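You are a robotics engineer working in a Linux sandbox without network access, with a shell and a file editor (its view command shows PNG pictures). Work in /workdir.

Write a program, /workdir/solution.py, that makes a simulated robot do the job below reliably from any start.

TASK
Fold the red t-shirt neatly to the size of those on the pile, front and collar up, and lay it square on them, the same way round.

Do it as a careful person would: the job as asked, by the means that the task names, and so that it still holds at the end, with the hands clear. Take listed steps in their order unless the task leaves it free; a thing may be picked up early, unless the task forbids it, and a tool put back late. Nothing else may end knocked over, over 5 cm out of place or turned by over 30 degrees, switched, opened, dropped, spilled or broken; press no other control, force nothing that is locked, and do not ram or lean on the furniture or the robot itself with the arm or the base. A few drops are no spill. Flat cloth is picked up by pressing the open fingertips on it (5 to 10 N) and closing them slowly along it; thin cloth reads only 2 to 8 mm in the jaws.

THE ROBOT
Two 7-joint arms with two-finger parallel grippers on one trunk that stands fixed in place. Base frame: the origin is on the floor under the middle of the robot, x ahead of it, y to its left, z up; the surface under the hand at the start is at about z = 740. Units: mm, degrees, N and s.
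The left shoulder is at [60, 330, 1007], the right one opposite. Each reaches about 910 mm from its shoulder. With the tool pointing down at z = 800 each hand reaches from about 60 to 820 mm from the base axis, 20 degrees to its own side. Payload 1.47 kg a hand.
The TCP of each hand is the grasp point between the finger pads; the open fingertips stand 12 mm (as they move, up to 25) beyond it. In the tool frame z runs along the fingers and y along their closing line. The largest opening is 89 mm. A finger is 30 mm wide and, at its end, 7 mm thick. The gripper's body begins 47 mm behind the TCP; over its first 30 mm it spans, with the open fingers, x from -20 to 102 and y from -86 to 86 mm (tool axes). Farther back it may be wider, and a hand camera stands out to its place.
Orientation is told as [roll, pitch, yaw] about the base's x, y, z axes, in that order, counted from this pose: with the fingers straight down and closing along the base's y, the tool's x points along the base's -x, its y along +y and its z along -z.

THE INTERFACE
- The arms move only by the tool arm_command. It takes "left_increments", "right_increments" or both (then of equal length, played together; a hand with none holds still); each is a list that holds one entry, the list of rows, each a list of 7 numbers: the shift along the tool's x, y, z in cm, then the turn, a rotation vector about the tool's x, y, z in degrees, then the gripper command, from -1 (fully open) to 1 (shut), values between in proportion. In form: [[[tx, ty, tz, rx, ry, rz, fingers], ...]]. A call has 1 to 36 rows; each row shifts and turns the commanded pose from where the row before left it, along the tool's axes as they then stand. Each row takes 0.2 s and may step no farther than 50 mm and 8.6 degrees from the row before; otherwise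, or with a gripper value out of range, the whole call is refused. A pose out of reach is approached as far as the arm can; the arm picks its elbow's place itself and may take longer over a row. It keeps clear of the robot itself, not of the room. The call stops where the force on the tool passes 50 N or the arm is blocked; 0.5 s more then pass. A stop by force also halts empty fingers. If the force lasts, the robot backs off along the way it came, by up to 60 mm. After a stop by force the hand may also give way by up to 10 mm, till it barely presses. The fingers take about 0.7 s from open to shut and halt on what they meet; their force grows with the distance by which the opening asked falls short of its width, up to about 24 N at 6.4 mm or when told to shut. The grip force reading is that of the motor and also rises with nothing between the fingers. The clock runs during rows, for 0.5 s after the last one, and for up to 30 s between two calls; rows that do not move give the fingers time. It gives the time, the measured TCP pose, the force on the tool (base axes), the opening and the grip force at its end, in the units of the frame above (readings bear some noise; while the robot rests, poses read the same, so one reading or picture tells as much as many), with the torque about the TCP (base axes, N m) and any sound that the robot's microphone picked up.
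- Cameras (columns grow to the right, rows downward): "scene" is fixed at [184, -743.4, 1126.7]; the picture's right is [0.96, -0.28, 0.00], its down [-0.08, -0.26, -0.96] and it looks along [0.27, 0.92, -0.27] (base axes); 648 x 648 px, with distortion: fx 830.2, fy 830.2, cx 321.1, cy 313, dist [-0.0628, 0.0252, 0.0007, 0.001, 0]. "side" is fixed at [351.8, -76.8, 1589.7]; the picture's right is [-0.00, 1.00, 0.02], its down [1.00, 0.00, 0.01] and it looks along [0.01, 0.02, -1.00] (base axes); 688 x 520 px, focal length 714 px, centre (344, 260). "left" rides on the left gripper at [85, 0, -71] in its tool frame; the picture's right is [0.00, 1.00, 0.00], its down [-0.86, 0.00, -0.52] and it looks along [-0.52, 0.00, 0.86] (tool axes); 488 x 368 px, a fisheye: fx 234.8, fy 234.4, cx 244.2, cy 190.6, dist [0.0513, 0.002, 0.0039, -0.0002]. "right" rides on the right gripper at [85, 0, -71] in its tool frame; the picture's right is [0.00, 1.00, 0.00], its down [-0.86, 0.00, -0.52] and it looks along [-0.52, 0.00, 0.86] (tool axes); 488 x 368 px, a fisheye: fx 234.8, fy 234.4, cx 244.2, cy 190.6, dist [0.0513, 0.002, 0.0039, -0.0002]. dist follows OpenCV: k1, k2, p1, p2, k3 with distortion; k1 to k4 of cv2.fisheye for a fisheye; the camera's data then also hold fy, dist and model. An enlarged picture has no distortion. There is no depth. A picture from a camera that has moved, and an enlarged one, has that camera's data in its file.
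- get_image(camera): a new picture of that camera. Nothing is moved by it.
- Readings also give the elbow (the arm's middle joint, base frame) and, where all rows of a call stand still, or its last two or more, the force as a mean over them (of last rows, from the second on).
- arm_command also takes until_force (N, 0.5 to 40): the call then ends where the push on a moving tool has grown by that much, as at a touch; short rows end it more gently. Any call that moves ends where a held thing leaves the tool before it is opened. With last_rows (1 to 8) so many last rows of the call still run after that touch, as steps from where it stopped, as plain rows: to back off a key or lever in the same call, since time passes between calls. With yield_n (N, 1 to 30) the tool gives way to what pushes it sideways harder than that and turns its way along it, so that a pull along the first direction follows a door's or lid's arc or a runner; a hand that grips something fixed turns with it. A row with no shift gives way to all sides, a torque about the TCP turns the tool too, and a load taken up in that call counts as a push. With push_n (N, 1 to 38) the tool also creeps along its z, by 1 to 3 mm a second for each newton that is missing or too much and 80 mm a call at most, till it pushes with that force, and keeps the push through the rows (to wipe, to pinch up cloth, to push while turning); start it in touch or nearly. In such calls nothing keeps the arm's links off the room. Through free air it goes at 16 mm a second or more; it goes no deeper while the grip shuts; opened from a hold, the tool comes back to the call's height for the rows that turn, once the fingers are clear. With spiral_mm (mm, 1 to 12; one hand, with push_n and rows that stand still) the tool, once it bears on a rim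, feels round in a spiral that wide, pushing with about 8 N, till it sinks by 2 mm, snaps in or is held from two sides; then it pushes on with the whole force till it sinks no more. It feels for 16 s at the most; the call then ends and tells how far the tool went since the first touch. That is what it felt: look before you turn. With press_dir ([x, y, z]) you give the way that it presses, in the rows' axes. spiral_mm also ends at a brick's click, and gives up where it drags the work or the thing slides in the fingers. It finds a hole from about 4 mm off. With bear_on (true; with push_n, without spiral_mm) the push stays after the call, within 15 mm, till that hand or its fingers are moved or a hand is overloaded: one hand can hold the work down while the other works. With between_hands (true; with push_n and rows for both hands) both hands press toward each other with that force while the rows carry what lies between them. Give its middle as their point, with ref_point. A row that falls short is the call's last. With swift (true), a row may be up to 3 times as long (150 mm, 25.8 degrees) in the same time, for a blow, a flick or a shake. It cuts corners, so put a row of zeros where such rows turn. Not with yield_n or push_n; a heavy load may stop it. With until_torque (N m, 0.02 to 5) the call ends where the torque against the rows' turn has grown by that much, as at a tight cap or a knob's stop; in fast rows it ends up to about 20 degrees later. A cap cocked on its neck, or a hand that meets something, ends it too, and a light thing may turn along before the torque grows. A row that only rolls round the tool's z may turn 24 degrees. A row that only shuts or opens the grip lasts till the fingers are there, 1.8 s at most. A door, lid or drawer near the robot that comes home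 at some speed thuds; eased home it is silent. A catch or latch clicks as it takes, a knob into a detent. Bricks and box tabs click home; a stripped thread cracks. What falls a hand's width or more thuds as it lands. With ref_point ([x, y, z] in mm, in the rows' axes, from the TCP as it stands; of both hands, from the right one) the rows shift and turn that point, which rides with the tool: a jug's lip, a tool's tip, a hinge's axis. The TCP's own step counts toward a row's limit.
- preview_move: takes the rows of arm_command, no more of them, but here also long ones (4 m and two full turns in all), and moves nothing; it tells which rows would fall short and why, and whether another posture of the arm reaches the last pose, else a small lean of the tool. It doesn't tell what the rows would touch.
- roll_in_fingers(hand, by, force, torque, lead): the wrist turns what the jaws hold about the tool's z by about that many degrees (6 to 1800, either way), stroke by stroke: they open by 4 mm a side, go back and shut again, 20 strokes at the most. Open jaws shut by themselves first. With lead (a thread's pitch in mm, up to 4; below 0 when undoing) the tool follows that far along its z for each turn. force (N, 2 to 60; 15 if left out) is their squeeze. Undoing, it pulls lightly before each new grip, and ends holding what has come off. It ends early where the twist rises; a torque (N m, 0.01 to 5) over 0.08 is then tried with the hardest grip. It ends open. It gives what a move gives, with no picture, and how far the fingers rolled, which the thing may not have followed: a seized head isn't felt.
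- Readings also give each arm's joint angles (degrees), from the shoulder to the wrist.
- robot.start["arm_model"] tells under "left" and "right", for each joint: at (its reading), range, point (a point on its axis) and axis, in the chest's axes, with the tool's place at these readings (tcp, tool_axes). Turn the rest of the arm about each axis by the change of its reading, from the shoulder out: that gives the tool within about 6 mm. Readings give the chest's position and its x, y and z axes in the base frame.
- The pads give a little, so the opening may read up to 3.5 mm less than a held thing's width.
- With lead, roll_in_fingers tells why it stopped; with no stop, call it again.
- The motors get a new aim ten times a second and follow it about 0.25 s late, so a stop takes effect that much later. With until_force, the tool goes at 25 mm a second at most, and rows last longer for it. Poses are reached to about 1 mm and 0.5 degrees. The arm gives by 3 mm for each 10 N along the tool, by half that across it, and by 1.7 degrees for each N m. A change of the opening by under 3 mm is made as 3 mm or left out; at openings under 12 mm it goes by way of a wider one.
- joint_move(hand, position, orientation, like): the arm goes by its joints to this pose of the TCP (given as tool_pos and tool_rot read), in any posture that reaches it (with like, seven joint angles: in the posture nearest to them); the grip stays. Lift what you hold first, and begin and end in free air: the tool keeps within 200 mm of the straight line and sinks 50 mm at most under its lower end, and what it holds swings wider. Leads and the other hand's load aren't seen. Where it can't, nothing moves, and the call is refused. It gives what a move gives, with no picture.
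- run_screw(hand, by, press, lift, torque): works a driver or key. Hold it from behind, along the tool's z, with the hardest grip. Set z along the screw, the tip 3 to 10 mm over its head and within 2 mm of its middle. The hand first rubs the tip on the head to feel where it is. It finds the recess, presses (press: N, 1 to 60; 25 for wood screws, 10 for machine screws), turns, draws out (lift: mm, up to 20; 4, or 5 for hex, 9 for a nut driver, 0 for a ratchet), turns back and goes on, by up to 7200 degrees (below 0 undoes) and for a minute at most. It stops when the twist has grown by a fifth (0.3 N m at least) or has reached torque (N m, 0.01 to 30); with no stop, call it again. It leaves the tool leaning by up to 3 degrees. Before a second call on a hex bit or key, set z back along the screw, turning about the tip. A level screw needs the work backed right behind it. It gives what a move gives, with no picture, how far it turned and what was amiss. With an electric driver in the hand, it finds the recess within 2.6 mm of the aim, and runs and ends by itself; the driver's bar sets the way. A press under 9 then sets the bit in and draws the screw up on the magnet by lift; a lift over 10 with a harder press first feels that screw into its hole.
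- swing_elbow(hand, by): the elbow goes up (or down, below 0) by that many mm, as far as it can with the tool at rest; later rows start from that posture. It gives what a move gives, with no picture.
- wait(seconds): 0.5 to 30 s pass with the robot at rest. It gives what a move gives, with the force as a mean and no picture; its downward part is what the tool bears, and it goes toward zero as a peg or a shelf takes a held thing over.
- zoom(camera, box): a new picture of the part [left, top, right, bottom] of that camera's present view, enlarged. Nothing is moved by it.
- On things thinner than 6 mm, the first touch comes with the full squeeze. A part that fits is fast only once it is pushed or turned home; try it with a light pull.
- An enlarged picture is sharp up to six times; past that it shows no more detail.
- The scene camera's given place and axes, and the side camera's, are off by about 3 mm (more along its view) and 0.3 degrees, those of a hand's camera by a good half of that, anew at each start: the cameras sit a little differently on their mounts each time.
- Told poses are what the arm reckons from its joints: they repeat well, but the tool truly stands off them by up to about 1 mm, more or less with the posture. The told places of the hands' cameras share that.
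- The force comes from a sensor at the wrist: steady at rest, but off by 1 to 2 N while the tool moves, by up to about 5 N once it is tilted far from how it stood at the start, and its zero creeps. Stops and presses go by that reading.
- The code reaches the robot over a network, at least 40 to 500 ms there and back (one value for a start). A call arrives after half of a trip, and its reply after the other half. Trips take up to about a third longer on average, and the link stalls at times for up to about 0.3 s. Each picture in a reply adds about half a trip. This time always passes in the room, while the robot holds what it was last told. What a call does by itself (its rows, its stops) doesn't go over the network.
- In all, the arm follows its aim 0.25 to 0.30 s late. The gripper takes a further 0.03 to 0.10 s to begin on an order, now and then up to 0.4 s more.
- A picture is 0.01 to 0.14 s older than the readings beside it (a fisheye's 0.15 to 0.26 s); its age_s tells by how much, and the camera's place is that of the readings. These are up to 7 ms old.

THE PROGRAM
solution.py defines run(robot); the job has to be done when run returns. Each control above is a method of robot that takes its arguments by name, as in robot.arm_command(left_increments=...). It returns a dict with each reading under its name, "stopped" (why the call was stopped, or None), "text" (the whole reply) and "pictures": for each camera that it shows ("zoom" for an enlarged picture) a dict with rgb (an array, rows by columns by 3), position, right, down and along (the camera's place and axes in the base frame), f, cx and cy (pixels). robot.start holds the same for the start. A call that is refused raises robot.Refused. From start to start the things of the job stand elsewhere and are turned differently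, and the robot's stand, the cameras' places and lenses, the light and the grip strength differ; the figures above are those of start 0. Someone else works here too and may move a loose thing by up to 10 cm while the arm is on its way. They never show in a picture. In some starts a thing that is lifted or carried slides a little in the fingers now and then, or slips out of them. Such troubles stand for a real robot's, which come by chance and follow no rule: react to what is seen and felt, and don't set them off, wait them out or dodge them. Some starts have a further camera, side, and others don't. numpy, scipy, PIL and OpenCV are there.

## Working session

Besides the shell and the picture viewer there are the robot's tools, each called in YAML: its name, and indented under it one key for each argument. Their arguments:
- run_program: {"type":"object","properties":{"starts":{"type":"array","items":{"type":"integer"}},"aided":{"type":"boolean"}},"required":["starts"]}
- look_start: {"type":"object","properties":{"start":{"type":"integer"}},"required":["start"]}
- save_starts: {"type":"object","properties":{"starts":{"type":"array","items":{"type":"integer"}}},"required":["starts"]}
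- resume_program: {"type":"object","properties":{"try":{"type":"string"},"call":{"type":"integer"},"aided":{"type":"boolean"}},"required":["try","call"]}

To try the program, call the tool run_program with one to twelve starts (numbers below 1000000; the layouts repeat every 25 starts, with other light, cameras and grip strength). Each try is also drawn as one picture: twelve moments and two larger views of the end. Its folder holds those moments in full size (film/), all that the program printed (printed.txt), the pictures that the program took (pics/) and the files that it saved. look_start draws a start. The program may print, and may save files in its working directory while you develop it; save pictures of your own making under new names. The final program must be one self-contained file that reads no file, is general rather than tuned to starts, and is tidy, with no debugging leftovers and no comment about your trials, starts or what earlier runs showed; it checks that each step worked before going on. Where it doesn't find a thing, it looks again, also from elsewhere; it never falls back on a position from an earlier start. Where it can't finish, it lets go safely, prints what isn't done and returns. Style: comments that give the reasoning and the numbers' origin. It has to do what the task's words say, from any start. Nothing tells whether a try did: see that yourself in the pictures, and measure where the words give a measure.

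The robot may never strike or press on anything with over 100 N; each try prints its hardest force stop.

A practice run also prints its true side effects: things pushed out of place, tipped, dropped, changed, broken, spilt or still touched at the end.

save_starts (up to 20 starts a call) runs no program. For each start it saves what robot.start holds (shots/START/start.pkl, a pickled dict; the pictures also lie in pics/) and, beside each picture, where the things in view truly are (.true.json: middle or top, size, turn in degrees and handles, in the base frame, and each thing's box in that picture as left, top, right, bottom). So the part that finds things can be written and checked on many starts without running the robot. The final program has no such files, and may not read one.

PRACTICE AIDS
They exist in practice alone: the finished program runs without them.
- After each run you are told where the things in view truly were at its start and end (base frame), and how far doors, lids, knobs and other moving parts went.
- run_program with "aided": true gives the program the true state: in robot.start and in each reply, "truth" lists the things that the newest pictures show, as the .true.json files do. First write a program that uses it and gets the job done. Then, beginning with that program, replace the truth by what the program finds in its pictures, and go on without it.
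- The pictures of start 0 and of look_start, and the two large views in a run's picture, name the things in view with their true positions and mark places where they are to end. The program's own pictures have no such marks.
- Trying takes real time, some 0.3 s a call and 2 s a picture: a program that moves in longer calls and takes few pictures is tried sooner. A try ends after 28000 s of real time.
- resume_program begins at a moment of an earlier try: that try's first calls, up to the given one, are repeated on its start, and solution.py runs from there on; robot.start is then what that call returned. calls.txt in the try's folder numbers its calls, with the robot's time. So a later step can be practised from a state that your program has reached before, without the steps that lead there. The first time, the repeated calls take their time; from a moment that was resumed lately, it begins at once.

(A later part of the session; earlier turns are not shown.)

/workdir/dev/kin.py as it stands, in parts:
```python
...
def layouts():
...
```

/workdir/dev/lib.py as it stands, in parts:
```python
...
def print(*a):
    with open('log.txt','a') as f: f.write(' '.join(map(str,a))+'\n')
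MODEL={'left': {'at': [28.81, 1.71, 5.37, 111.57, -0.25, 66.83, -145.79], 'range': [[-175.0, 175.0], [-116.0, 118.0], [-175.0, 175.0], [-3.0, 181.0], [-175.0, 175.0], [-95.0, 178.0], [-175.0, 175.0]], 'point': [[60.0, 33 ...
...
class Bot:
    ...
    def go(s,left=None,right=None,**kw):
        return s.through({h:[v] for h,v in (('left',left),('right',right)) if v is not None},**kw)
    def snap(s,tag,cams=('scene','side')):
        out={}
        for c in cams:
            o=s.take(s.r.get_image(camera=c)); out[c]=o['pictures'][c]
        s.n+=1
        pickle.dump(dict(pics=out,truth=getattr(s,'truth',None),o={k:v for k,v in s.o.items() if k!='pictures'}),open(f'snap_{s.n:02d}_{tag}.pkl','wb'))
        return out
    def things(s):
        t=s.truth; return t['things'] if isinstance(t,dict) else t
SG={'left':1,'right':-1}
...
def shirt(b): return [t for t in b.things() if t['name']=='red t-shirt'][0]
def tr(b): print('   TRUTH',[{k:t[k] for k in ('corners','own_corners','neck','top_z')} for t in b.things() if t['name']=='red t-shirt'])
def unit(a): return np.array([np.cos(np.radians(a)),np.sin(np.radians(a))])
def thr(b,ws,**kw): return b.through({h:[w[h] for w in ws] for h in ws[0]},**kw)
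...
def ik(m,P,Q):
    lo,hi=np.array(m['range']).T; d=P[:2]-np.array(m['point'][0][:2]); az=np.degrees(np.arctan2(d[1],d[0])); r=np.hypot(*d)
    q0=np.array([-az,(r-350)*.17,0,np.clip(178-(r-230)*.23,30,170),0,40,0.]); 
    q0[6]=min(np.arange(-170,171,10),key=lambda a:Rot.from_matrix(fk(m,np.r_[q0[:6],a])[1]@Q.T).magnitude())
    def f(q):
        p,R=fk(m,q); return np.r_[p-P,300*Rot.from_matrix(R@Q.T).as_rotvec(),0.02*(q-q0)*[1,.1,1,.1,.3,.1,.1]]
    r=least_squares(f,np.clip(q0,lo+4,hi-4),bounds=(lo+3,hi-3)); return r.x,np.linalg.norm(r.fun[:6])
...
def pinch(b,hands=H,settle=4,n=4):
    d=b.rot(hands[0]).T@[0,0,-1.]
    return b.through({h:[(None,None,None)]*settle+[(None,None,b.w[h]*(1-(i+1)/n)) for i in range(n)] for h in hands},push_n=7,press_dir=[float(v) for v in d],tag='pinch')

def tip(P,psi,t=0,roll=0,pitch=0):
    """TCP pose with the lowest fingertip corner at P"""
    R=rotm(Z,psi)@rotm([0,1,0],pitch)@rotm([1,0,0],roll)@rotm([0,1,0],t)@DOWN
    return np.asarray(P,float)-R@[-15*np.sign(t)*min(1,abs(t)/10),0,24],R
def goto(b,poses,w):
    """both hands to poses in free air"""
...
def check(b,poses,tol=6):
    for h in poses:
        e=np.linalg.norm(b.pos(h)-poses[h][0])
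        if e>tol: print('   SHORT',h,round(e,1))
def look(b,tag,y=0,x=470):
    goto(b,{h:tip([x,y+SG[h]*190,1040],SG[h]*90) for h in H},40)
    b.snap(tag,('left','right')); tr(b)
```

View /workdir/runs/011_start8/film.png

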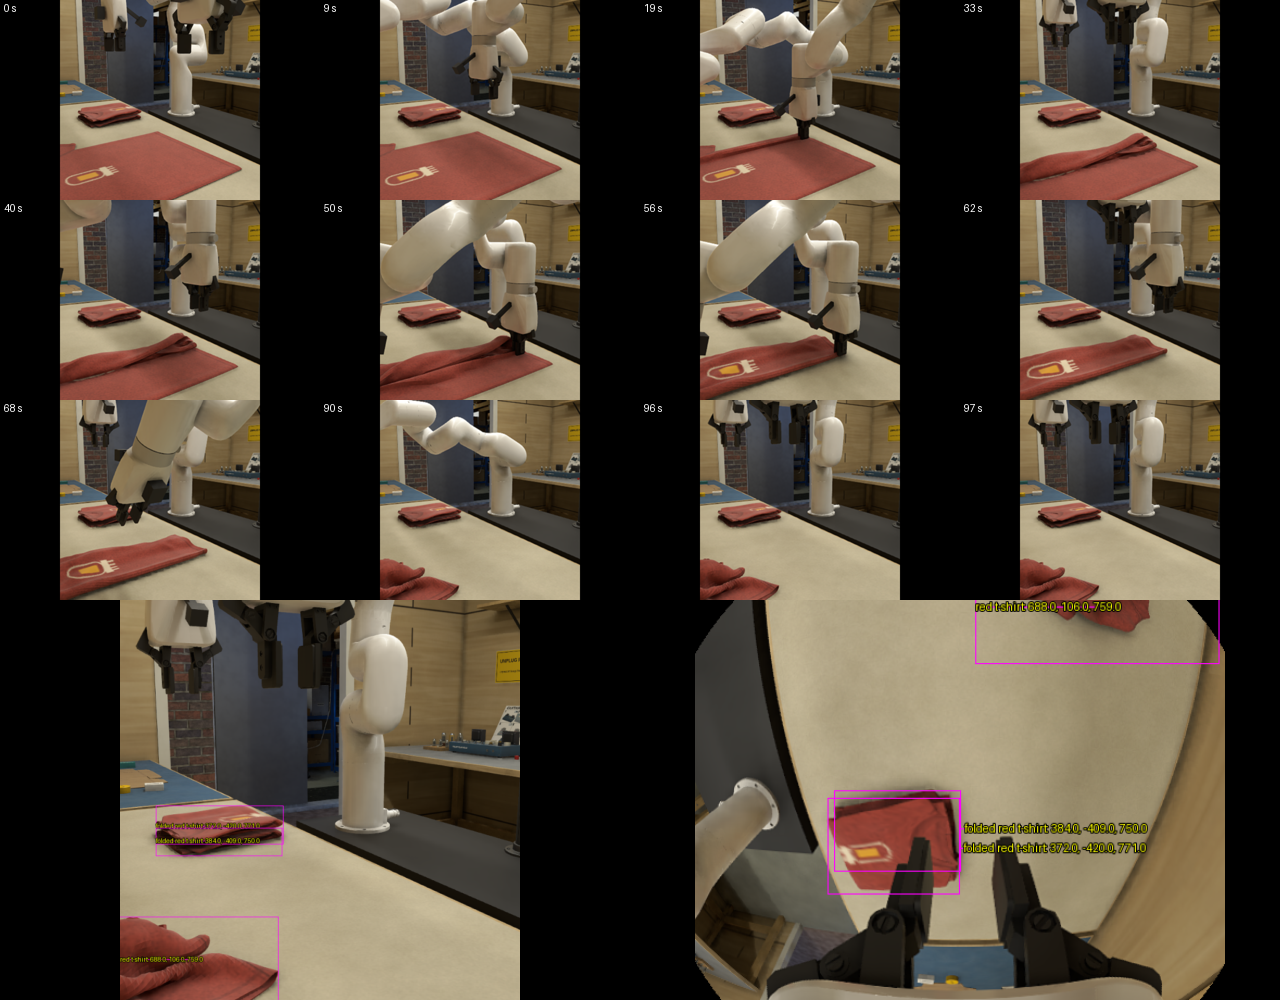

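```bash
cd /workdir && grep TRUTH runs/007_start2/printed.txt | tail -1 | cut -c1-300; grep -o "'top_z': [0-9.]*" runs/007_start2/printed.txt; python - <<'E'
s=open('dev/lib.py').read()
s=s.replace("q0=np.array([-az,","q0=np.array([az*m['axis'][0][2],")
s=s.replace("        if e>tol: print('   SHORT',h,round(e,1))","        if e>tol: print('   SHORT',h,round(e,1))\n        if e>25: raise RuntimeError('short')")
open('dev/lib.py','w').write(s)
E
cat > dev/e10.py <<'E'
def under_plan(hem,yaw,s,drag,c0=102):
    u=np.r_[unit(yaw),0]; v=s*np.r_[unit(yaw+90),0]; o=np.r_[hem,740]
    far,near=('left','right') if s>0 else ('right','left')
    def W(c,z,w,st=0): return {far:(*tip(o+(455+st)*u+c*v+z*Z,yaw+180,22,roll=s*30*np.clip((z-20)/150,0,1)),w),near:(*tip(o+(22-st)*u+c*v+z*Z,yaw+180,0),w)}
    c1=c0-18+drag; top=min(c1-185,60)
    return dict(pre=W(c0,110,40),over=[W(c0,12,40)],
      lift=[W(c0+(top-c0)*f,z,0,1) for f,z in ((.08,30),(.45,100),(1,175))],
      lay=[W(top+d,z,0,1) for d,z in ((25,143),(150,28),(175,9))]+[W(c1,6,0,1)],
      up=[W(c1+4,50,25),W(c1+4,110,25)])
def stroke_plan(hem,yaw,p,Hh,half,t=30):
    u=np.r_[unit(yaw),0]; v=np.r_[unit(yaw+90),0]; o=np.r_[hem,740]
    def W(a,z,w,st=0,pitch=0): 
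        out={}
        for h in H: out[h]=(*tip(o+a*u+SG[h]*(half+st)*v+z*Z,yaw+90*SG[h],t,roll=-SG[h]*pitch),w)
        return out
    return dict(pre=W(p,130,40,30),over=[W(p,60,40),W(p,18,40)],
      lift=[W(p+5,30,0,1),W(p+Hh*.6,Hh*.65,0,1,25),W(p+Hh+15,Hh,0,1,40),W(p+Hh-15,Hh-18,0,1,40),W(p+25,40,0,1,35),W(p-15,16,0,1,30)],
      lay=[],up=[W(p-35,55,30,15,30),W(p-45,130,30,30,10)])
def carry_plan(neck,yaw,half,pile,pyaw,back,roll0):
    def W(c,yaw,z,w,st=0,rl=roll0,rr=roll0,pitch=0):
        u=np.r_[unit(yaw),0]; v=np.r_[unit(yaw+90),0]; o=np.r_[c,z]
        return {'left':(*tip(o+(half+st)*v,yaw+180,20,roll=rl,pitch=pitch),w),'right':(*tip(o-(half+st)*v,yaw+180,0,roll=-rr),w)}
    g=neck-back*unit(yaw); e=122-14-back; L=e+122
    Q=lambda a:pile+a*unit(pyaw)
    d=np.linalg.norm(Q(e)+half*unit(pyaw+90)-[60,330]); rl=float(np.clip((d-640)*.3,20,60)); k=dict(rl=rl,rr=20)
    return dict(pre=W(g,yaw,880,44,25),over=[W(g,yaw,810,44),W(g,yaw,775,44)],
      lift=[W(g-10*unit(yaw),yaw,790,0,1,20,20),W(g-120*unit(yaw),yaw,900,0,1,20,20,10),W(g-L*unit(yaw),yaw,781+L+25,0,1,20,20,15)],
      lay=[W(Q(-135),pyaw,781+L+25,0,1,pitch=15,**k),W(Q(-135),pyaw,781+L-8,0,1,pitch=15,**k),W(Q(-115),pyaw,781+L-30,0,1,pitch=15,**k),W(Q(e-25),pyaw,781+45,0,1,pitch=12,**k),W(Q(e),pyaw,781+14,0,1,pitch=5,**k)],
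      up=[W(Q(e),pyaw,781+50,32,35,pitch=5,**k),W(Q(e-30),pyaw,781+130,32,60,pitch=5,**k)])
def do(b,pl,wo=25):
    goto(b,{h:pl['pre'][h][:2] for h in pl['pre']},40)
    thr(b,pl['over'],hold=2,tag='over'); check(b,pl['over'][-1])
    for hs in pl.get('order',[H]): pinch(b,hs,settle=pl.get('settle',4))
    if pl.get('snap'): b.snap('pinched',('scene','left','right'))
    for k in ('lift','lay'):
        if pl[k]: thr(b,pl[k],step=25,hold=1,tag=k); check(b,pl[k][-1],10)
        if pl.get('snap'): b.snap(k,('scene','left','right')); tr(b)
    b.go(left=(None,None,wo),right=(None,None,wo),nmin=2,hold=1,tag='open')
    thr(b,pl['up'],tag='up')
def ang(v): return np.degrees(np.arctan2(v[1],v[0]))
VAR={(204,36):(215,0,0),(271,32):(200,0,12),(210,149):(230,0,0),(206,44):(245,0,12),(240,32):(215,1,12),(238,206):(200,1,0),(227,-90):(230,1,12),(227,10):(245,1,0),(210,-8):(215,0,12),(226,136):(230,1,12),(238,50):(215,1,0),(240,32):(222,1,12)}
def run(robot):
    b=Bot(robot)
    oc=np.array(shirt(b)['own_corners'])[:,:2]; hem=(oc[0]+oc[1])/2; v=oc[0]-oc[1]; yaw=ang(v)-90
    pl=max([t for t in b.things() if t['name']!='red t-shirt'],key=lambda t:t['centre'][2]); pile=np.array(pl['centre'][:2]); pyaw=pl['yaw']+90
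    var=VAR[min(VAR,key=lambda k:np.linalg.norm(hem-k))]; print('VARIANT',var)
    y=(hem+240*unit(yaw))[1]; s=-1 if y>0 else 1
    do(b,under_plan(hem,yaw,s,max(abs(y),25)))
    look(b,'a')
    oc=np.array(shirt(b)['own_corners'])[:,:2]; corner=oc[1 if s>0 else 0]; neck=np.array(shirt(b)['neck'][:2])
    yaw=ang(neck-corner)-s*ang([484,182.5]); hem=corner+s*182.5*unit(yaw+90)
    do(b,under_plan(hem,yaw,-s,8))
    look(b,'b')
    cs=np.array(shirt(b)['corners'])[:,:2]; cs=cs[np.argsort(cs[:,0])]; neck=np.array(shirt(b)['neck'][:2]); hem=cs[:2].mean(0); yaw=ang(neck-hem); w=np.linalg.norm(cs[0]-cs[1])
    hem=neck-484*unit(yaw)
    do(b,stroke_plan(hem,yaw,242,var[0],w/2-20),30)
    look(b,'c',x=520)
    cs=np.array(shirt(b)['corners'])[:,:2]; cs=cs[np.argsort(cs[:,0])]; neck=np.array(shirt(b)['neck'][:2]); yaw=ang(neck-cs[:2].mean(0)); w=np.linalg.norm(cs[2]-cs[3])
    pl=carry_plan(neck,yaw,w/2-(14 if var[1] else 28),pile,pyaw,40,var[2]); pl['snap']=1; pl['settle']=7; pl['order']=[('left',),('right',)]
    do(b,pl,32)
    goto(b,{'left':tip([450,150,1040],90),'right':tip([pile[0],pile[1]-60,1060],-90)},40)
    b.snap('d',('right',)); tr(b)
E
cat dev/lib.py dev/e10.py > solution.py; cat > tmp/k2.py <<'E'
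import sys; sys.path.insert(0,'.'); sys.path.insert(0,'dev')
import builtins, solution as S, numpy as np, kin
P=builtins.print
def chk(name,pl):
    out=[]
    for k in ('pre','over','lift','lay','up'):
        ws=[pl[k]] if k=='pre' else pl[k]
        for i,w in enumerate(ws):
            for h in w:
                q,e=S.ik(S.MODEL[h],w[h][0],w[h][1])
                if e>1 or q[3]<45 or q[3]>176 or abs(q[6])>168: out.append(f'{name}.{k}{i}{h[0]} e{e:.0f} q4={q[3]:.0f} q7={q[6]:.0f}')
    return out
for i,(s,p) in enumerate(kin.layouts()):
    if len(sys.argv)>1 and str(i) not in sys.argv[1:]: continue
    oc=np.array(s['own_corners'])[:,:2]; hem=(oc[0]+oc[1])/2; yaw=S.ang(oc[0]-oc[1])-90
    y=(hem+240*S.unit(yaw))[1]; sd=-1 if y>0 else 1; d=max(abs(y),25)
    o=chk('A',S.under_plan(hem,yaw,sd,d)); hem=hem+sd*d*S.unit(yaw+90)
    o+=chk('B',S.under_plan(hem,yaw,-sd,8))
    o+=chk('S',S.stroke_plan(hem,yaw,242,245,80))
    o+=chk('C',S.carry_plan(hem+470*S.unit(yaw),yaw,90,np.array(p[0]['centre'][:2]),p[0]['yaw']+90,40,12))
    P(i,o,flush=True)
E
time python tmp/k2.py 0 1 2 7 8 10 13 14 17 19
```

```text
'top_z': 1045.0
'top_z': 894.0
'top_z': 815.0
'top_z': 816.0
0 ['C.lay3l e0 q4=39 q7=-40', 'C.lay4l e1 q4=23 q7=22']
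1 ['S.up0r e0 q4=148 q7=-172']
2 ['S.up0l e0 q4=155 q7=-172']
7 ['S.up0r e0 q4=147 q7=-172']
8 ['S.up0r e0 q4=142 q7=-172']
10 ['S.up0l e0 q4=149 q7=-172', 'S.up0r e0 q4=149 q7=-172', 'C.lay3l e0 q4=40 q7=-35', 'C.lay4l e17 q4=23 q7=2', 'C.up0l e0 q4=25 q7=-12']
13 []
14 []
17 ['A.over0r e0 q4=41 q7=36', 'A.lift0r e0 q4=43 q7=35', 'S.up0r e0 q4=141 q7=-172']
19 ['S.up0r e0 q4=148 q7=-172']
real	0m47.469s
user	0m47.329s
sys	0m0.090s
```

```bash
cd /workdir && sed -i 's/W(p+25,40,0,1,35),W(p-15,16,0,1,30)\]/W(p+25,40,0,1,25),W(p-15,16,0,1,20)]/; s/up=\[W(p-35,55,30,15,30),W(p-45,130,30,30,10)\]/up=[W(p-30,55,30,15,15),W(p-35,130,30,30,0)]/' dev/e10.py && cat dev/lib.py dev/e10.py > solution.py && python tmp/k2.py 1 2
```

```text
1 []
2 ['S.lift4l e0 q4=139 q7=-172', 'S.lift5l e0 q4=143 q7=-170']
```

run_program:
  starts: [2,8,16,6,9,14,0,21,22,7]
  aided: true

```text
start 2: the program ran to its end; ended at 160 s after 56 calls; force stops 0; side effects: none; picture: runs/012_start2/film.png
truly, at the start (base frame, mm): red t-shirt middle [464.0, 27.0, 742.0], its own corners (two of the hem, then the upper outer ends) [[210.0, 218.0, 742.0], [199.0, -147.0, 743.0], [582.0, -252.0, 743.0], [600.0, 297.0, 743.0]], the middle of its top edge [688.0, 20.0, 742.0], 100% lying open; folded red t-shirt middle [404.0, -424.0, 771.0], turned -88.0 degrees; folded red t-shirt middle [413.0, -420.0, 750.0], turned -91.0 degrees
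truly, at the end (base frame, mm): red t-shirt middle [347.0, -397.0, 784.0], its own corners (two of the hem, then the upper outer ends) [[267.0, -311.0, 741.0], [382.0, -307.0, 777.0], [397.0, -480.0, 782.0], [307.0, -330.0, 785.0]], the middle of its top edge [517.0, -407.0, 783.0], 38% lying open; folded red t-shirt middle [404.0, -424.0, 771.0], turned -88.0 degrees; folded red t-shirt middle [413.0, -420.0, 750.0], turned -91.0 degrees

start 8: the program crashed; ended at 123 s after 48 calls; force stops 0; side effects: shop tee is still touched; picture: runs/012_start8/film.png
truly, at the start (base frame, mm): red t-shirt middle [529.0, 61.0, 742.0], its own corners (two of the hem, then the upper outer ends) [[251.0, 214.0, 742.0], [291.0, -149.0, 743.0], [685.0, -198.0, 743.0], [625.0, 348.0, 742.0]], the middle of its top edge [752.0, 86.0, 742.0], 100% lying open; folded red t-shirt middle [372.0, -420.0, 771.0], turned -81.0 degrees; folded red t-shirt middle [384.0, -409.0, 750.0], turned -84.0 degrees
truly, at the end (base frame, mm): red t-shirt middle [248.0, -441.0, 847.0], its own corners (two of the hem, then the upper outer ends) [[293.0, -291.0, 742.0], [361.0, -323.0, 794.0], [255.0, -510.0, 901.0], [320.0, -334.0, 799.0]], the middle of its top edge [282.0, -516.0, 913.0], 26% lying open; folded red t-shirt middle [372.0, -420.0, 771.0], turned -81.0 degrees; folded red t-shirt middle [384.0, -409.0, 750.0], turned -84.0 degrees
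Traceback (most recent call last):
  File "solution.py", line 189, in run
    do(b,pl,32)
    ~~^^^^^^^^^
  File "solution.py", line 165, in do
    if pl[k]: thr(b,pl[k],step=25,hold=1,tag=k); check(b,pl[k][-1],10)
                                                 ~~~~~^^^^^^^^^^^^^^^^
  File "solution.py", line 126, in check
    if e>25: raise RuntimeError('short')
             ^^^^^^^^^^^^^^^^^^^^^^^^^^^
RuntimeError: short

start 16: the program ran to its end; ended at 146 s after 56 calls; force stops 0; side effects: none; picture: runs/012_start16/film.png
truly, at the start (base frame, mm): red t-shirt middle [470.0, 139.0, 742.0], its own corners (two of the hem, then the upper outer ends) [[217.0, 331.0, 742.0], [204.0, -33.0, 743.0], [586.0, -140.0, 743.0], [607.0, 408.0, 743.0]], the middle of its top edge [694.0, 130.0, 742.0], 100% lying open; folded red t-shirt middle [423.0, -307.0, 771.0], turned -81.0 degrees; folded red t-shirt middle [435.0, -295.0, 750.0], turned -84.0 degrees
truly, at the end (base frame, mm): red t-shirt middle [385.0, -278.0, 794.0], its own corners (two of the hem, then the upper outer ends) [[502.0, -199.0, 787.0], [337.0, -153.0, 748.0], [359.0, -390.0, 782.0], [425.0, -244.0, 782.0]], the middle of its top edge [533.0, -276.0, 783.0], 32% lying open; folded red t-shirt middle [423.0, -307.0, 771.0], turned -81.0 degrees; folded red t-shirt middle [435.0, -295.0, 750.0], turned -84.0 degrees

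start 6: the program ran to its end; ended at 147 s after 56 calls; force stops 0; side effects: none; picture: runs/012_start6/film.png
truly, at the start (base frame, mm): red t-shirt middle [465.0, 47.0, 742.0], its own corners (two of the hem, then the upper outer ends) [[203.0, 226.0, 742.0], [208.0, -139.0, 743.0], [596.0, -225.0, 743.0], [588.0, 324.0, 742.0]], the middle of its top edge [689.0, 51.0, 742.0], 100% lying open; folded red t-shirt middle [455.0, -434.0, 771.0], turned -90.0 degrees; folded red t-shirt middle [464.0, -430.0, 750.0], turned -92.0 degrees
truly, at the end (base frame, mm): red t-shirt middle [411.0, -389.0, 782.0], its own corners (two of the hem, then the upper outer ends) [[302.0, -169.0, 757.0], [450.0, -290.0, 753.0], [413.0, -535.0, 778.0], [486.0, -328.0, 762.0]], the middle of its top edge [567.0, -424.0, 783.0], 44% lying open; folded red t-shirt middle [455.0, -434.0, 771.0], turned -90.0 degrees; folded red t-shirt middle [464.0, -430.0, 750.0], turned -92.0 degrees

start 9: the program ran to its end; ended at 128 s after 56 calls; force stops 0; side effects: none; picture: runs/012_start9/film.png
truly, at the start (base frame, mm): red t-shirt middle [498.0, 52.0, 742.0], its own corners (two of the hem, then the upper outer ends) [[225.0, 213.0, 742.0], [254.0, -150.0, 743.0], [646.0, -212.0, 743.0], [603.0, 335.0, 743.0]], the middle of its top edge [721.0, 70.0, 742.0], 100% lying open; folded red t-shirt middle [423.0, -411.0, 771.0], turned -89.0 degrees; folded red t-shirt middle [432.0, -407.0, 750.0], turned -92.0 degrees
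truly, at the end (base frame, mm): red t-shirt middle [373.0, -377.0, 779.0], its own corners (two of the hem, then the upper outer ends) [[349.0, -231.0, 745.0], [415.0, -294.0, 775.0], [395.0, -500.0, 782.0], [363.0, -330.0, 788.0]], the middle of its top edge [535.0, -399.0, 783.0], 42% lying open; folded red t-shirt middle [423.0, -411.0, 771.0], turned -89.0 degrees; folded red t-shirt middle [432.0, -407.0, 750.0], turned -92.0 degrees

start 14: the program ran to its end; ended at 150 s after 56 calls; force stops 0; side effects: none; picture: runs/012_start14/film.png
truly, at the start (base frame, mm): red t-shirt middle [496.0, 172.0, 742.0], its own corners (two of the hem, then the upper outer ends) [[263.0, 387.0, 742.0], [214.0, 26.0, 743.0], [585.0, -117.0, 743.0], [658.0, 427.0, 743.0]], the middle of its top edge [718.0, 142.0, 742.0], 100% lying open; folded red t-shirt middle [544.0, -336.0, 771.0], turned -71.0 degrees; folded red t-shirt middle [553.0, -323.0, 750.0], turned -74.0 degrees
truly, at the end (base frame, mm): red t-shirt middle [480.0, -329.0, 783.0], its own corners (two of the hem, then the upper outer ends) [[380.0, -271.0, 741.0], [459.0, -233.0, 754.0], [528.0, -396.0, 782.0], [424.0, -234.0, 741.0]], the middle of its top edge [645.0, -297.0, 783.0], 38% lying open; folded red t-shirt middle [544.0, -336.0, 771.0], turned -71.0 degrees; folded red t-shirt middle [553.0, -323.0, 750.0], turned -74.0 degrees

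start 0: the program ran to its end; ended at 156 s after 56 calls; force stops 1, the hardest at 50 N; side effects: none; picture: runs/012_start0/film.png
truly, at the start (base frame, mm): red t-shirt middle [487.0, -90.0, 742.0], its own corners (two of the hem, then the upper outer ends) [[227.0, 92.0, 742.0], [227.0, -272.0, 743.0], [614.0, -364.0, 743.0], [614.0, 185.0, 743.0]], the middle of its top edge [711.0, -90.0, 742.0], 100% lying open; folded red t-shirt middle [465.0, -513.0, 771.0], turned -97.0 degrees; folded red t-shirt middle [474.0, -516.0, 750.0], turned -100.0 degrees
truly, at the end (base frame, mm): red t-shirt middle [416.0, -467.0, 777.0], its own corners (two of the hem, then the upper outer ends) [[307.0, -268.0, 752.0], [456.0, -360.0, 750.0], [409.0, -611.0, 741.0], [437.0, -462.0, 788.0]], the middle of its top edge [581.0, -516.0, 783.0], 44% lying open; folded red t-shirt middle [465.0, -513.0, 771.0], turned -97.0 degrees; folded red t-shirt middle [474.0, -516.0, 750.0], turned -100.0 degrees

start 21: the program ran to its end; ended at 162 s after 56 calls; force stops 0; side effects: none; picture: runs/012_start21/film.png
truly, at the start (base frame, mm): red t-shirt middle [487.0, 10.0, 742.0], its own corners (two of the hem, then the upper outer ends) [[227.0, 192.0, 742.0], [227.0, -172.0, 743.0], [614.0, -264.0, 743.0], [614.0, 285.0, 743.0]], the middle of its top edge [711.0, 10.0, 742.0], 100% lying open; folded red t-shirt middle [374.0, -400.0, 771.0], turned -106.0 degrees; folded red t-shirt middle [383.0, -400.0, 750.0], turned -109.0 degrees
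truly, at the end (base frame, mm): red t-shirt middle [335.0, -390.0, 787.0], its own corners (two of the hem, then the upper outer ends) [[375.0, -292.0, 765.0], [366.0, -510.0, 770.0], [360.0, -447.0, 782.0], [371.0, -288.0, 772.0]], the middle of its top edge [484.0, -417.0, 783.0], 37% lying open; folded red t-shirt middle [374.0, -400.0, 771.0], turned -106.0 degrees; folded red t-shirt middle [383.0, -400.0, 750.0], turned -109.0 degrees

start 22: the program ran to its end; ended at 147 s after 56 calls; force stops 0; side effects: none; picture: runs/012_start22/film.png
truly, at the start (base frame, mm): red t-shirt middle [470.0, -11.0, 742.0], its own corners (two of the hem, then the upper outer ends) [[212.0, 174.0, 742.0], [209.0, -191.0, 743.0], [595.0, -286.0, 743.0], [599.0, 262.0, 743.0]], the middle of its top edge [694.0, -13.0, 742.0], 100% lying open; folded red t-shirt middle [361.0, -476.0, 771.0], turned -94.0 degrees; folded red t-shirt middle [371.0, -477.0, 750.0], turned -97.0 degrees
truly, at the end (base frame, mm): red t-shirt middle [310.0, -426.0, 781.0], its own corners (two of the hem, then the upper outer ends) [[260.0, -261.0, 742.0], [373.0, -337.0, 754.0], [320.0, -536.0, 783.0], [288.0, -358.0, 762.0]], the middle of its top edge [466.0, -475.0, 783.0], 39% lying open; folded red t-shirt middle [361.0, -476.0, 771.0], turned -94.0 degrees; folded red t-shirt middle [371.0, -477.0, 750.0], turned -97.0 degrees

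start 7: the program ran to its end; ended at 136 s after 56 calls; force stops 0; side effects: none; picture: runs/012_start7/film.png
truly, at the start (base frame, mm): red t-shirt middle [484.0, 166.0, 742.0], its own corners (two of the hem, then the upper outer ends) [[205.0, 317.0, 742.0], [247.0, -45.0, 743.0], [642.0, -92.0, 742.0], [578.0, 453.0, 743.0]], the middle of its top edge [706.0, 192.0, 742.0], 100% lying open; folded red t-shirt middle [450.0, -340.0, 771.0], turned -81.0 degrees; folded red t-shirt middle [462.0, -328.0, 750.0], turned -84.0 degrees
truly, at the end (base frame, mm): red t-shirt middle [404.0, -310.0, 778.0], its own corners (two of the hem, then the upper outer ends) [[365.0, -159.0, 748.0], [457.0, -225.0, 772.0], [448.0, -432.0, 782.0], [363.0, -237.0, 759.0]], the middle of its top edge [564.0, -317.0, 783.0], 42% lying open; folded red t-shirt middle [450.0, -340.0, 771.0], turned -81.0 degrees; folded red t-shirt middle [462.0, -328.0, 750.0], turned -84.0 degrees
```

```bash
cd /workdir; python tmp/mo.py 'runs/012_start*/snap_03*' 755 380 800 -190 230 1.3 5; cat > tmp/w.py <<'E'
import sys,re,ast,glob,numpy as np
for d in sorted(glob.glob('runs/%s_start*'%sys.argv[1])):
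    L=open(d+'/log.txt').read().split('\n'); out=[d[5:],[l for l in L if 'VARIANT' in l]]
    for l in [l for l in L if 'TRUTH' in l][1:3]:
        t=ast.literal_eval(l.split('TRUTH')[1].strip())[0]; cs=np.array(t['corners'])[:,:2]; cs=cs[np.argsort(cs[:,0])]
        out.append('w %d/%d len %d top %d hemx %s'%(np.linalg.norm(cs[0]-cs[1]),np.linalg.norm(cs[2]-cs[3]),np.linalg.norm(cs[:2].mean(0)-t['neck'][:2]),t['top_z'],[int(c[0]-cs[:2,0].mean()) for c in t['own_corners'][:2]]))
    ws=[re.search(r' w ([\d.]+)',L[i+k]).group(1) for i,l in enumerate(L) if l.startswith('[lift') for k in (1,2)]
    print(*out,ws,[l[:60] for l in L if 'SHORT' in l or 'refused' in l or re.search('stop=[^N]',l)])
E
python tmp/w.py 012
```

```text
012_start0 ['VARIANT (230, 1, 12)'] w 193/199 len 473 top 766 hemx [-2, -3] w 188/238 len 229 top 783 hemx [188, 215] ['3.6', '4.0', '4.0', '2.8', '3.6', '3.6', '4.8', '3.2'] ['[pinch] t=17.4 real=189 stop=stopped in row 8 (left hand): t']
012_start14 ['VARIANT (200, 1, 0)'] w 185/203 len 477 top 761 hemx [4, -1] w 194/224 len 224 top 783 hemx [105, 106] ['4.0', '3.1', '3.1', '4.7', '3.7', '4.3', '3.1', '4.7'] []
012_start16 ['VARIANT (230, 0, 0)'] w 190/200 len 478 top 761 hemx [2, -1] w 196/251 len 231 top 777 hemx [220, 222] ['3.9', '2.7', '3.6', '3.6', '4.8', '4.8', '6.3', '3.6'] []
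012_start2 ['VARIANT (215, 0, 0)'] w 190/199 len 475 top 766 hemx [-3, 0] w 191/242 len 227 top 779 hemx [135, 176] ['4.0', '3.3', '3.3', '3.6', '2.6', '4.0', '3.6', '6.3'] []
012_start21 ['VARIANT (245, 1, 0)'] w 190/189 len 475 top 766 hemx [1, 1] w 192/256 len 229 top 777 hemx [218, 203] ['4.0', '2.9', '3.6', '4.0', '4.0', '2.9', '4.0', '4.0'] []
012_start22 ['VARIANT (215, 0, 12)'] w 192/190 len 475 top 767 hemx [-3, -1] w 183/257 len 231 top 783 hemx [146, 144] ['3.6', '3.9', '3.3', '3.6', '2.4', '3.3', '3.6', '3.6'] []
012_start6 ['VARIANT (245, 0, 12)'] w 183/204 len 475 top 762 hemx [-1, 0] w 195/278 len 229 top 776 hemx [213, 224] ['3.6', '2.8', '3.2', '3.6', '3.6', '6.0', '4.4', '3.6'] []
012_start7 ['VARIANT (230, 1, 12)'] w 184/196 len 475 top 764 hemx [-8, 4] w 183/255 len 220 top 778 hemx [149, 168] ['3.8', '3.1', '3.1', '3.5', '4.9', '2.4', '3.8', '4.9'] []
012_start8 ['VARIANT (200, 0, 12)'] w 186/186 len 477 top 761 hemx [-5, 3] w 183/239 len 219 top 787 hemx [63, 96] ['4.1', '2.9', '3.5', '3.5', '2.0', '4.9', '0.0', '4.9'] ['   SHORT left 280.2']
012_start9 ['VARIANT (222, 1, 12)'] w 191/192 len 475 top 761 hemx [-4, 3] w 186/262 len 224 top 780 hemx [159, 162] ['4.0', '3.2', '4.0', '3.6', '5.0', '3.2', '3.6', '3.6'] []
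```

View /workdir/tmp/o.png

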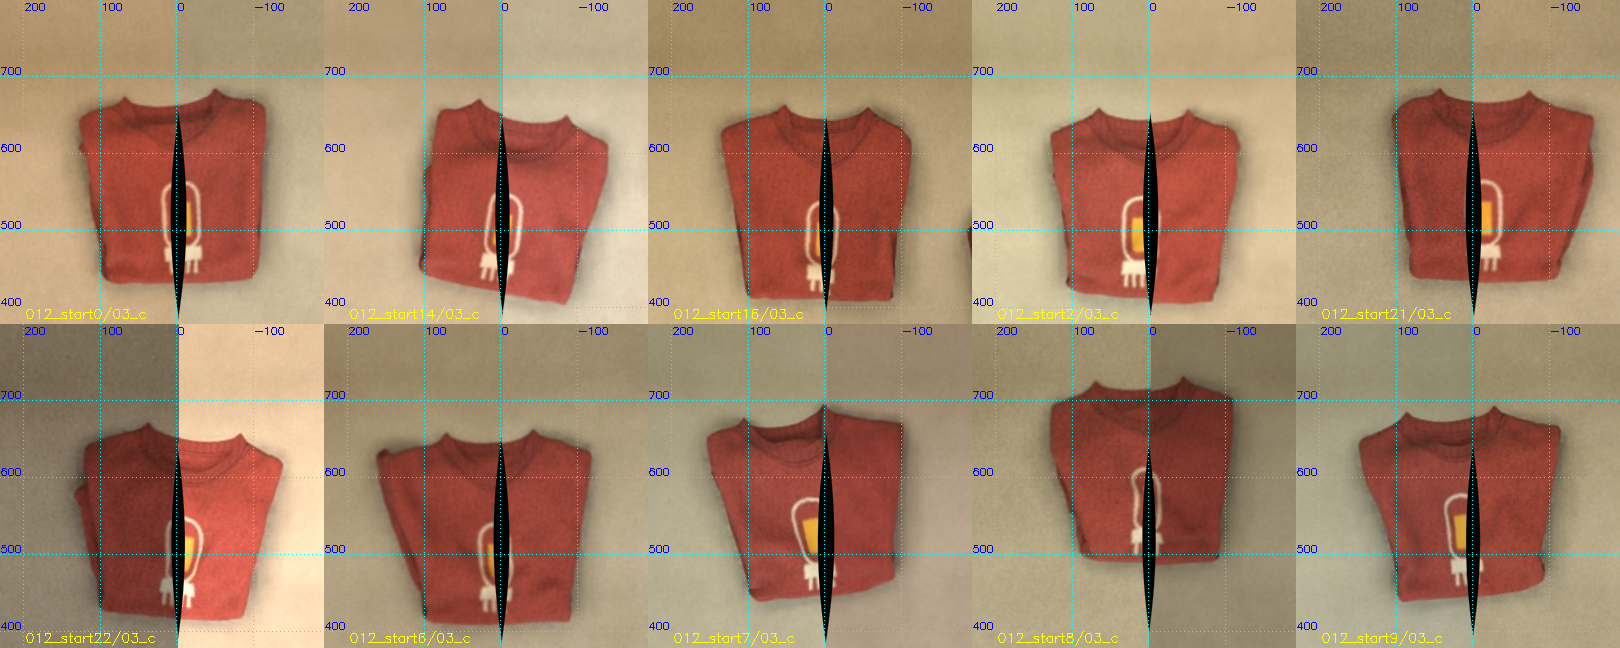

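```bash
cd /workdir; ls; ls runs | tail -30; cat dev/lib.py
```

```text
dev
pics
runs
shots
solution.py
start0
tmp
009_start7
010_start10
010_start15
010_start16
010_start2
010_start21
010_start22
010_start6
010_start8
010_start9
011_start0
011_start14
011_start16
011_start2
011_start21
011_start22
011_start6
011_start7
011_start8
011_start9
012_start0
012_start14
012_start16
012_start2
012_start21
012_start22
012_start6
012_start7
012_start8
012_start9
import time, pickle
import numpy as np, cv2
from scipy.spatial.transform import Rotation as Rot, Slerp
DOWN=np.diag([-1.,1.,-1.])
H=('left','right')
LOG=[]
def print(*a):
    with open('log.txt','a') as f: f.write(' '.join(map(str,a))+'\n')
MODEL={'left': {'at': [28.81, 1.71, 5.37, 111.57, -0.25, 66.83, -145.79], 'range': [[-175.0, 175.0], [-116.0, 118.0], [-175.0, 175.0], [-3.0, 181.0], [-175.0, 175.0], [-95.0, 178.0], [-175.0, 175.0]], 'point': [[60.0, 330.0, 0.0], [60.0, 330.0, 0.0], [67.6, 325.8, 292.9], [111.1, 296.3, 291.3], [396.6, 102.2, 227.2], [396.6, 102.2, 227.2], [459.3, 59.6, 130.1]], 'axis': [[0.0, 0.0, -1.0], [0.482, 0.8762, 0.0], [-0.0261, 0.0143, -0.9996], [0.5618, 0.8272, -0.0028], [-0.7593, 0.5171, 0.3951], [0.5633, 0.8263, 0.0013], [0.0007, -0.002, 1.0]], 'slides': [False, False, False, False, False, False, False], 'tcp': [459.2, 59.9, -19.7], 'tool_axes': [[-1.0, 0.0013, 0.0007], [0.0013, 1.0, 0.002], [-0.0007, 0.002, -1.0]]}, 'right': {'at': [65.81, -36.8, -49.12, 127.95, -27.45, 79.41, -151.56], 'range': [[-175.0, 175.0], [-116.0, 118.0], [-175.0, 175.0], [-3.0, 181.0], [-175.0, 175.0], [-95.0, 178.0], [-175.0, 175.0]], 'point': [[60.0, -330.0, 0.0], [60.0, -330.0, 0.0], [-11.9, -490.1, 234.6], [35.6, -481.3, 255.2], [359.6, -346.1, 260.0], [359.6, -346.1, 260.0], [426.5, -309.9, 163.1]], 'axis':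 [[0.0, 0.0, 1.0], [-0.9122, 0.4098, 0.0], [-0.2455, -0.5464, 0.8007], [-0.349, 0.8204, 0.4529], [0.8641, 0.4687, -0.1833], [-0.4769, 0.879, -0.0003], [0.0005, 0.0, -1.0]], 'slides': [False, False, False, False, False, False, False], 'tcp': [426.6, -309.9, 13.3], 'tool_axes': [[-1.0, -0.0006, -0.0005], [-0.0006, 1.0, 0.0], [0.0005, 0.0, -1.0]]}}
def ori(roll=0,pitch=0,yaw=0): return Rot.from_euler('xyz',[roll,pitch,yaw],degrees=True).as_matrix()@DOWN
def rotm(axis,deg):
    a=np.asarray(axis,float); return Rot.from_rotvec(a/np.linalg.norm(a)*np.radians(deg)).as_matrix()
def grip(w): return float(np.clip(1-2*w/89.,-1,1))
class Bot:
    def __init__(s,robot):
        s.r=robot; s.model=robot.start.get('arm_model',MODEL); s.take(robot.start); s.w={h:(robot.start[h+'_width'] if robot.start[h+'_width']>15 else 0) for h in H}; s.n=0; s.t0=time.time()
    def take(s,o):
        if 'left_tool_pos' in o: s.o=o
        if 'truth' in o: s.truth=o['truth']
        return o
    def pos(s,h): return np.array(s.o[h+'_tool_pos'],float)
    def rot(s,h): return ori(*s.o[h+'_tool_rot'])
    def say(s,tag):
        o=s.o
        print(f"[{tag}] t={o['time_s']} real={time.time()-s.t0:.0f} stop={o['stopped']}")
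        for h in H: print('    ',h,o[h+'_tool_pos'],o[h+'_tool_rot'],'F',o[h+'_ft_force'],'w',o[h+'_width'],o[h+'_grip_force'],'q',o[h+'_joint angles'])
    def play(s,paths,tag='',**kw):
        """paths: hand -> list of (pos,R,width), one per row"""
        n=len(next(iter(paths.values())))
        for a in range(0,n,36):
            args={}
            for h,path in paths.items():
                p,R=(s.pos(h),s.rot(h)) if a==0 else path[a-1][:2]
                rows=[]
                for q,Q,w in path[a:a+36]:
                    rows.append([*(R.T@(q-p)/10),*np.degrees(Rot.from_matrix(R.T@Q).as_rotvec()),grip(w)]); p,R=q,Q; s.w[h]=w
                args[h+'_increments']=[[[float(v) for v in r] for r in rows]]
            o=s.take(s.r.arm_command(**args,**kw))
            if o['stopped']: break
        s.say(tag); return o
    def through(s,ways,step=40,turn=7,tag='',nmin=1,hold=0,**kw):
        """ways: hand -> list of waypoints (pos,R,width); None keeps the value"""
        cur={h:(s.pos(h),s.rot(h),s.w[h]) for h in ways}; paths={h:[] for h in ways}
        for k in range(len(next(iter(ways.values())))):
            nxt={h:tuple(c if v is None else (np.asarray(v,float) if i<2 else v) for i,(c,v) in enumerate(zip(cur[h],ways[h][k]))) for h in ways}
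            rv={h:Rot.from_matrix(nxt[h][1]@cur[h][1].T).as_rotvec() for h in ways}
            n=int(np.ceil(max([nmin]+[max(np.linalg.norm(nxt[h][0]-cur[h][0])/step,np.degrees(np.linalg.norm(rv[h]))/turn) for h in ways])))
            for h in ways:
                for i in range(1,n+1):
                    f=i/n
                    paths[h].append((cur[h][0]+(nxt[h][0]-cur[h][0])*f,Rot.from_rotvec(rv[h]*f).as_matrix()@cur[h][1],cur[h][2]+(nxt[h][2]-cur[h][2])*f))
            cur=nxt
        for h in ways: paths[h]+=[paths[h][-1]]*hold
        return s.play(paths,tag,**kw)
    def go(s,left=None,right=None,**kw):
        return s.through({h:[v] for h,v in (('left',left),('right',right)) if v is not None},**kw)
    def snap(s,tag,cams=('scene','side')):
        out={}
        for c in cams:
            o=s.take(s.r.get_image(camera=c)); out[c]=o['pictures'][c]
        s.n+=1
        pickle.dump(dict(pics=out,truth=getattr(s,'truth',None),o={k:v for k,v in s.o.items() if k!='pictures'}),open(f'snap_{s.n:02d}_{tag}.pkl','wb'))
        return out
    def things(s):
        t=s.truth; return t['things'] if isinstance(t,dict) else t
SG={'left':1,'right':-1}
Z=np.array([0,0,1.])
def hold(h,mid,yaw,half,t,p):
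    s=SG[h]; R=rotm([0,0,1],yaw)@rotm([0,1,0],-p)@rotm([1,0,0],-s*t)@rotm([0,0,1],90*s)@DOWN
    c=np.array(mid,float)+rotm([0,0,1],yaw)@[0,s*half,0]
    return c-R@[-15*np.sign(t),0,24],R
def shirt(b): return [t for t in b.things() if t['name']=='red t-shirt'][0]
def tr(b): print('   TRUTH',[{k:t[k] for k in ('corners','own_corners','neck','top_z')} for t in b.things() if t['name']=='red t-shirt'])
def unit(a): return np.array([np.cos(np.radians(a)),np.sin(np.radians(a))])
def thr(b,ws,**kw): return b.through({h:[w[h] for w in ws] for h in ws[0]},**kw)
def close(b,d=None,hands=H,**kw):
    if d is not None: kw['press_dir']=[float(v) for v in d]
    return b.through({h:[(None,None,0)] for h in hands},nmin=4,push_n=7,tag='close',**kw)
def lookpose(b,y=40,x=450):
    b.go(left=([x,y+170,1080],ori(yaw=90),40),right=([x,y-170,1080],ori(yaw=-90),40),hold=2,tag='look')
from scipy.optimize import least_squares
def fk(m,q):
    R=np.eye(3); t=np.zeros(3)
    for a,p,q0,qi in zip(m['axis'],m['point'],m['at'],q):
        r=rotm(a,qi-q0); p=np.array(p); t=t+R@(p-r@p); R=R@r
    return R@np.array(m['tcp'])+t+[0,0,1007],R@np.array(m['tool_axes']).T
def ik(m,P,Q):
    lo,hi=np.array(m['range']).T; d=P[:2]-np.array(m['point'][0][:2]); az=np.degrees(np.arctan2(d[1],d[0])); r=np.hypot(*d)
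    q0=np.array([az*m['axis'][0][2],(r-350)*.17,0,np.clip(178-(r-230)*.23,30,170),0,40,0.]); 
    q0[6]=min(np.arange(-170,171,10),key=lambda a:Rot.from_matrix(fk(m,np.r_[q0[:6],a])[1]@Q.T).magnitude())
    def f(q):
        p,R=fk(m,q); return np.r_[p-P,300*Rot.from_matrix(R@Q.T).as_rotvec(),0.02*(q-q0)*[1,.1,1,.1,.3,.1,.1]]
    r=least_squares(f,np.clip(q0,lo+4,hi-4),bounds=(lo+3,hi-3)); return r.x,np.linalg.norm(r.fun[:6])
def rpy(R): return [float(v) for v in Rot.from_matrix(R@DOWN.T).as_euler('xyz',degrees=True)]
def jm(b,h,P,R):
    q,e=ik(b.model[h],np.asarray(P,float),R); print('   jm',h,np.round(P),q.round(),round(e,1))
    try: b.take(b.r.joint_move(hand=h,position=[float(v) for v in P],orientation=rpy(R),like=[float(v) for v in q]))
    except b.r.Refused as ex:
        print('   refused',ex); b.through({h:[(P,R,None)]},hold=2)
def pinch(b,hands=H,settle=4,n=4):
    d=b.rot(hands[0]).T@[0,0,-1.]
    return b.through({h:[(None,None,None)]*settle+[(None,None,b.w[h]*(1-(i+1)/n)) for i in range(n)] for h in hands},push_n=7,press_dir=[float(v) for v in d],tag='pinch')

def tip(P,psi,t=0,roll=0,pitch=0):
    """TCP pose with the lowest fingertip corner at P"""
    R=rotm(Z,psi)@rotm([0,1,0],pitch)@rotm([1,0,0],roll)@rotm([0,1,0],t)@DOWN
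    return np.asarray(P,float)-R@[-15*np.sign(t)*min(1,abs(t)/10),0,24],R
def goto(b,poses,w):
    """both hands to poses in free air"""
    left=list(poses)
    for k in range(3):
        for h in list(left):
            P,R=poses[h]; q,e=ik(b.model[h],P,R)
            try: b.take(b.r.joint_move(hand=h,position=[float(v) for v in P],orientation=rpy(R),like=[float(v) for v in q])); left.remove(h); print('   jm',h,P.round(),q.round(),round(e,1))
            except b.r.Refused as ex: print('   refused',h,P.round(),q.round(),round(e,1),ex)
        if not left: return
        h=left[0]; P,R=tip([430,SG[h]*330,1000],SG[h]*90); q,e=ik(b.model[h],P,R)
        try: b.take(b.r.joint_move(hand=h,position=[float(v) for v in P],orientation=rpy(R),like=[float(v) for v in q]))
        except b.r.Refused as ex: print('   refused park',h,ex)
        left=left[::-1]
    raise RuntimeError('no way')
def check(b,poses,tol=6):
    for h in poses:
        e=np.linalg.norm(b.pos(h)-poses[h][0])
        if e>tol: print('   SHORT',h,round(e,1))
        if e>25: raise RuntimeError('short')
def look(b,tag,y=0,x=470):
    goto(b,{h:tip([x,y+SG[h]*190,1040],SG[h]*90) for h in H},40)
    b.snap(tag,('left','right')); tr(b)
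```

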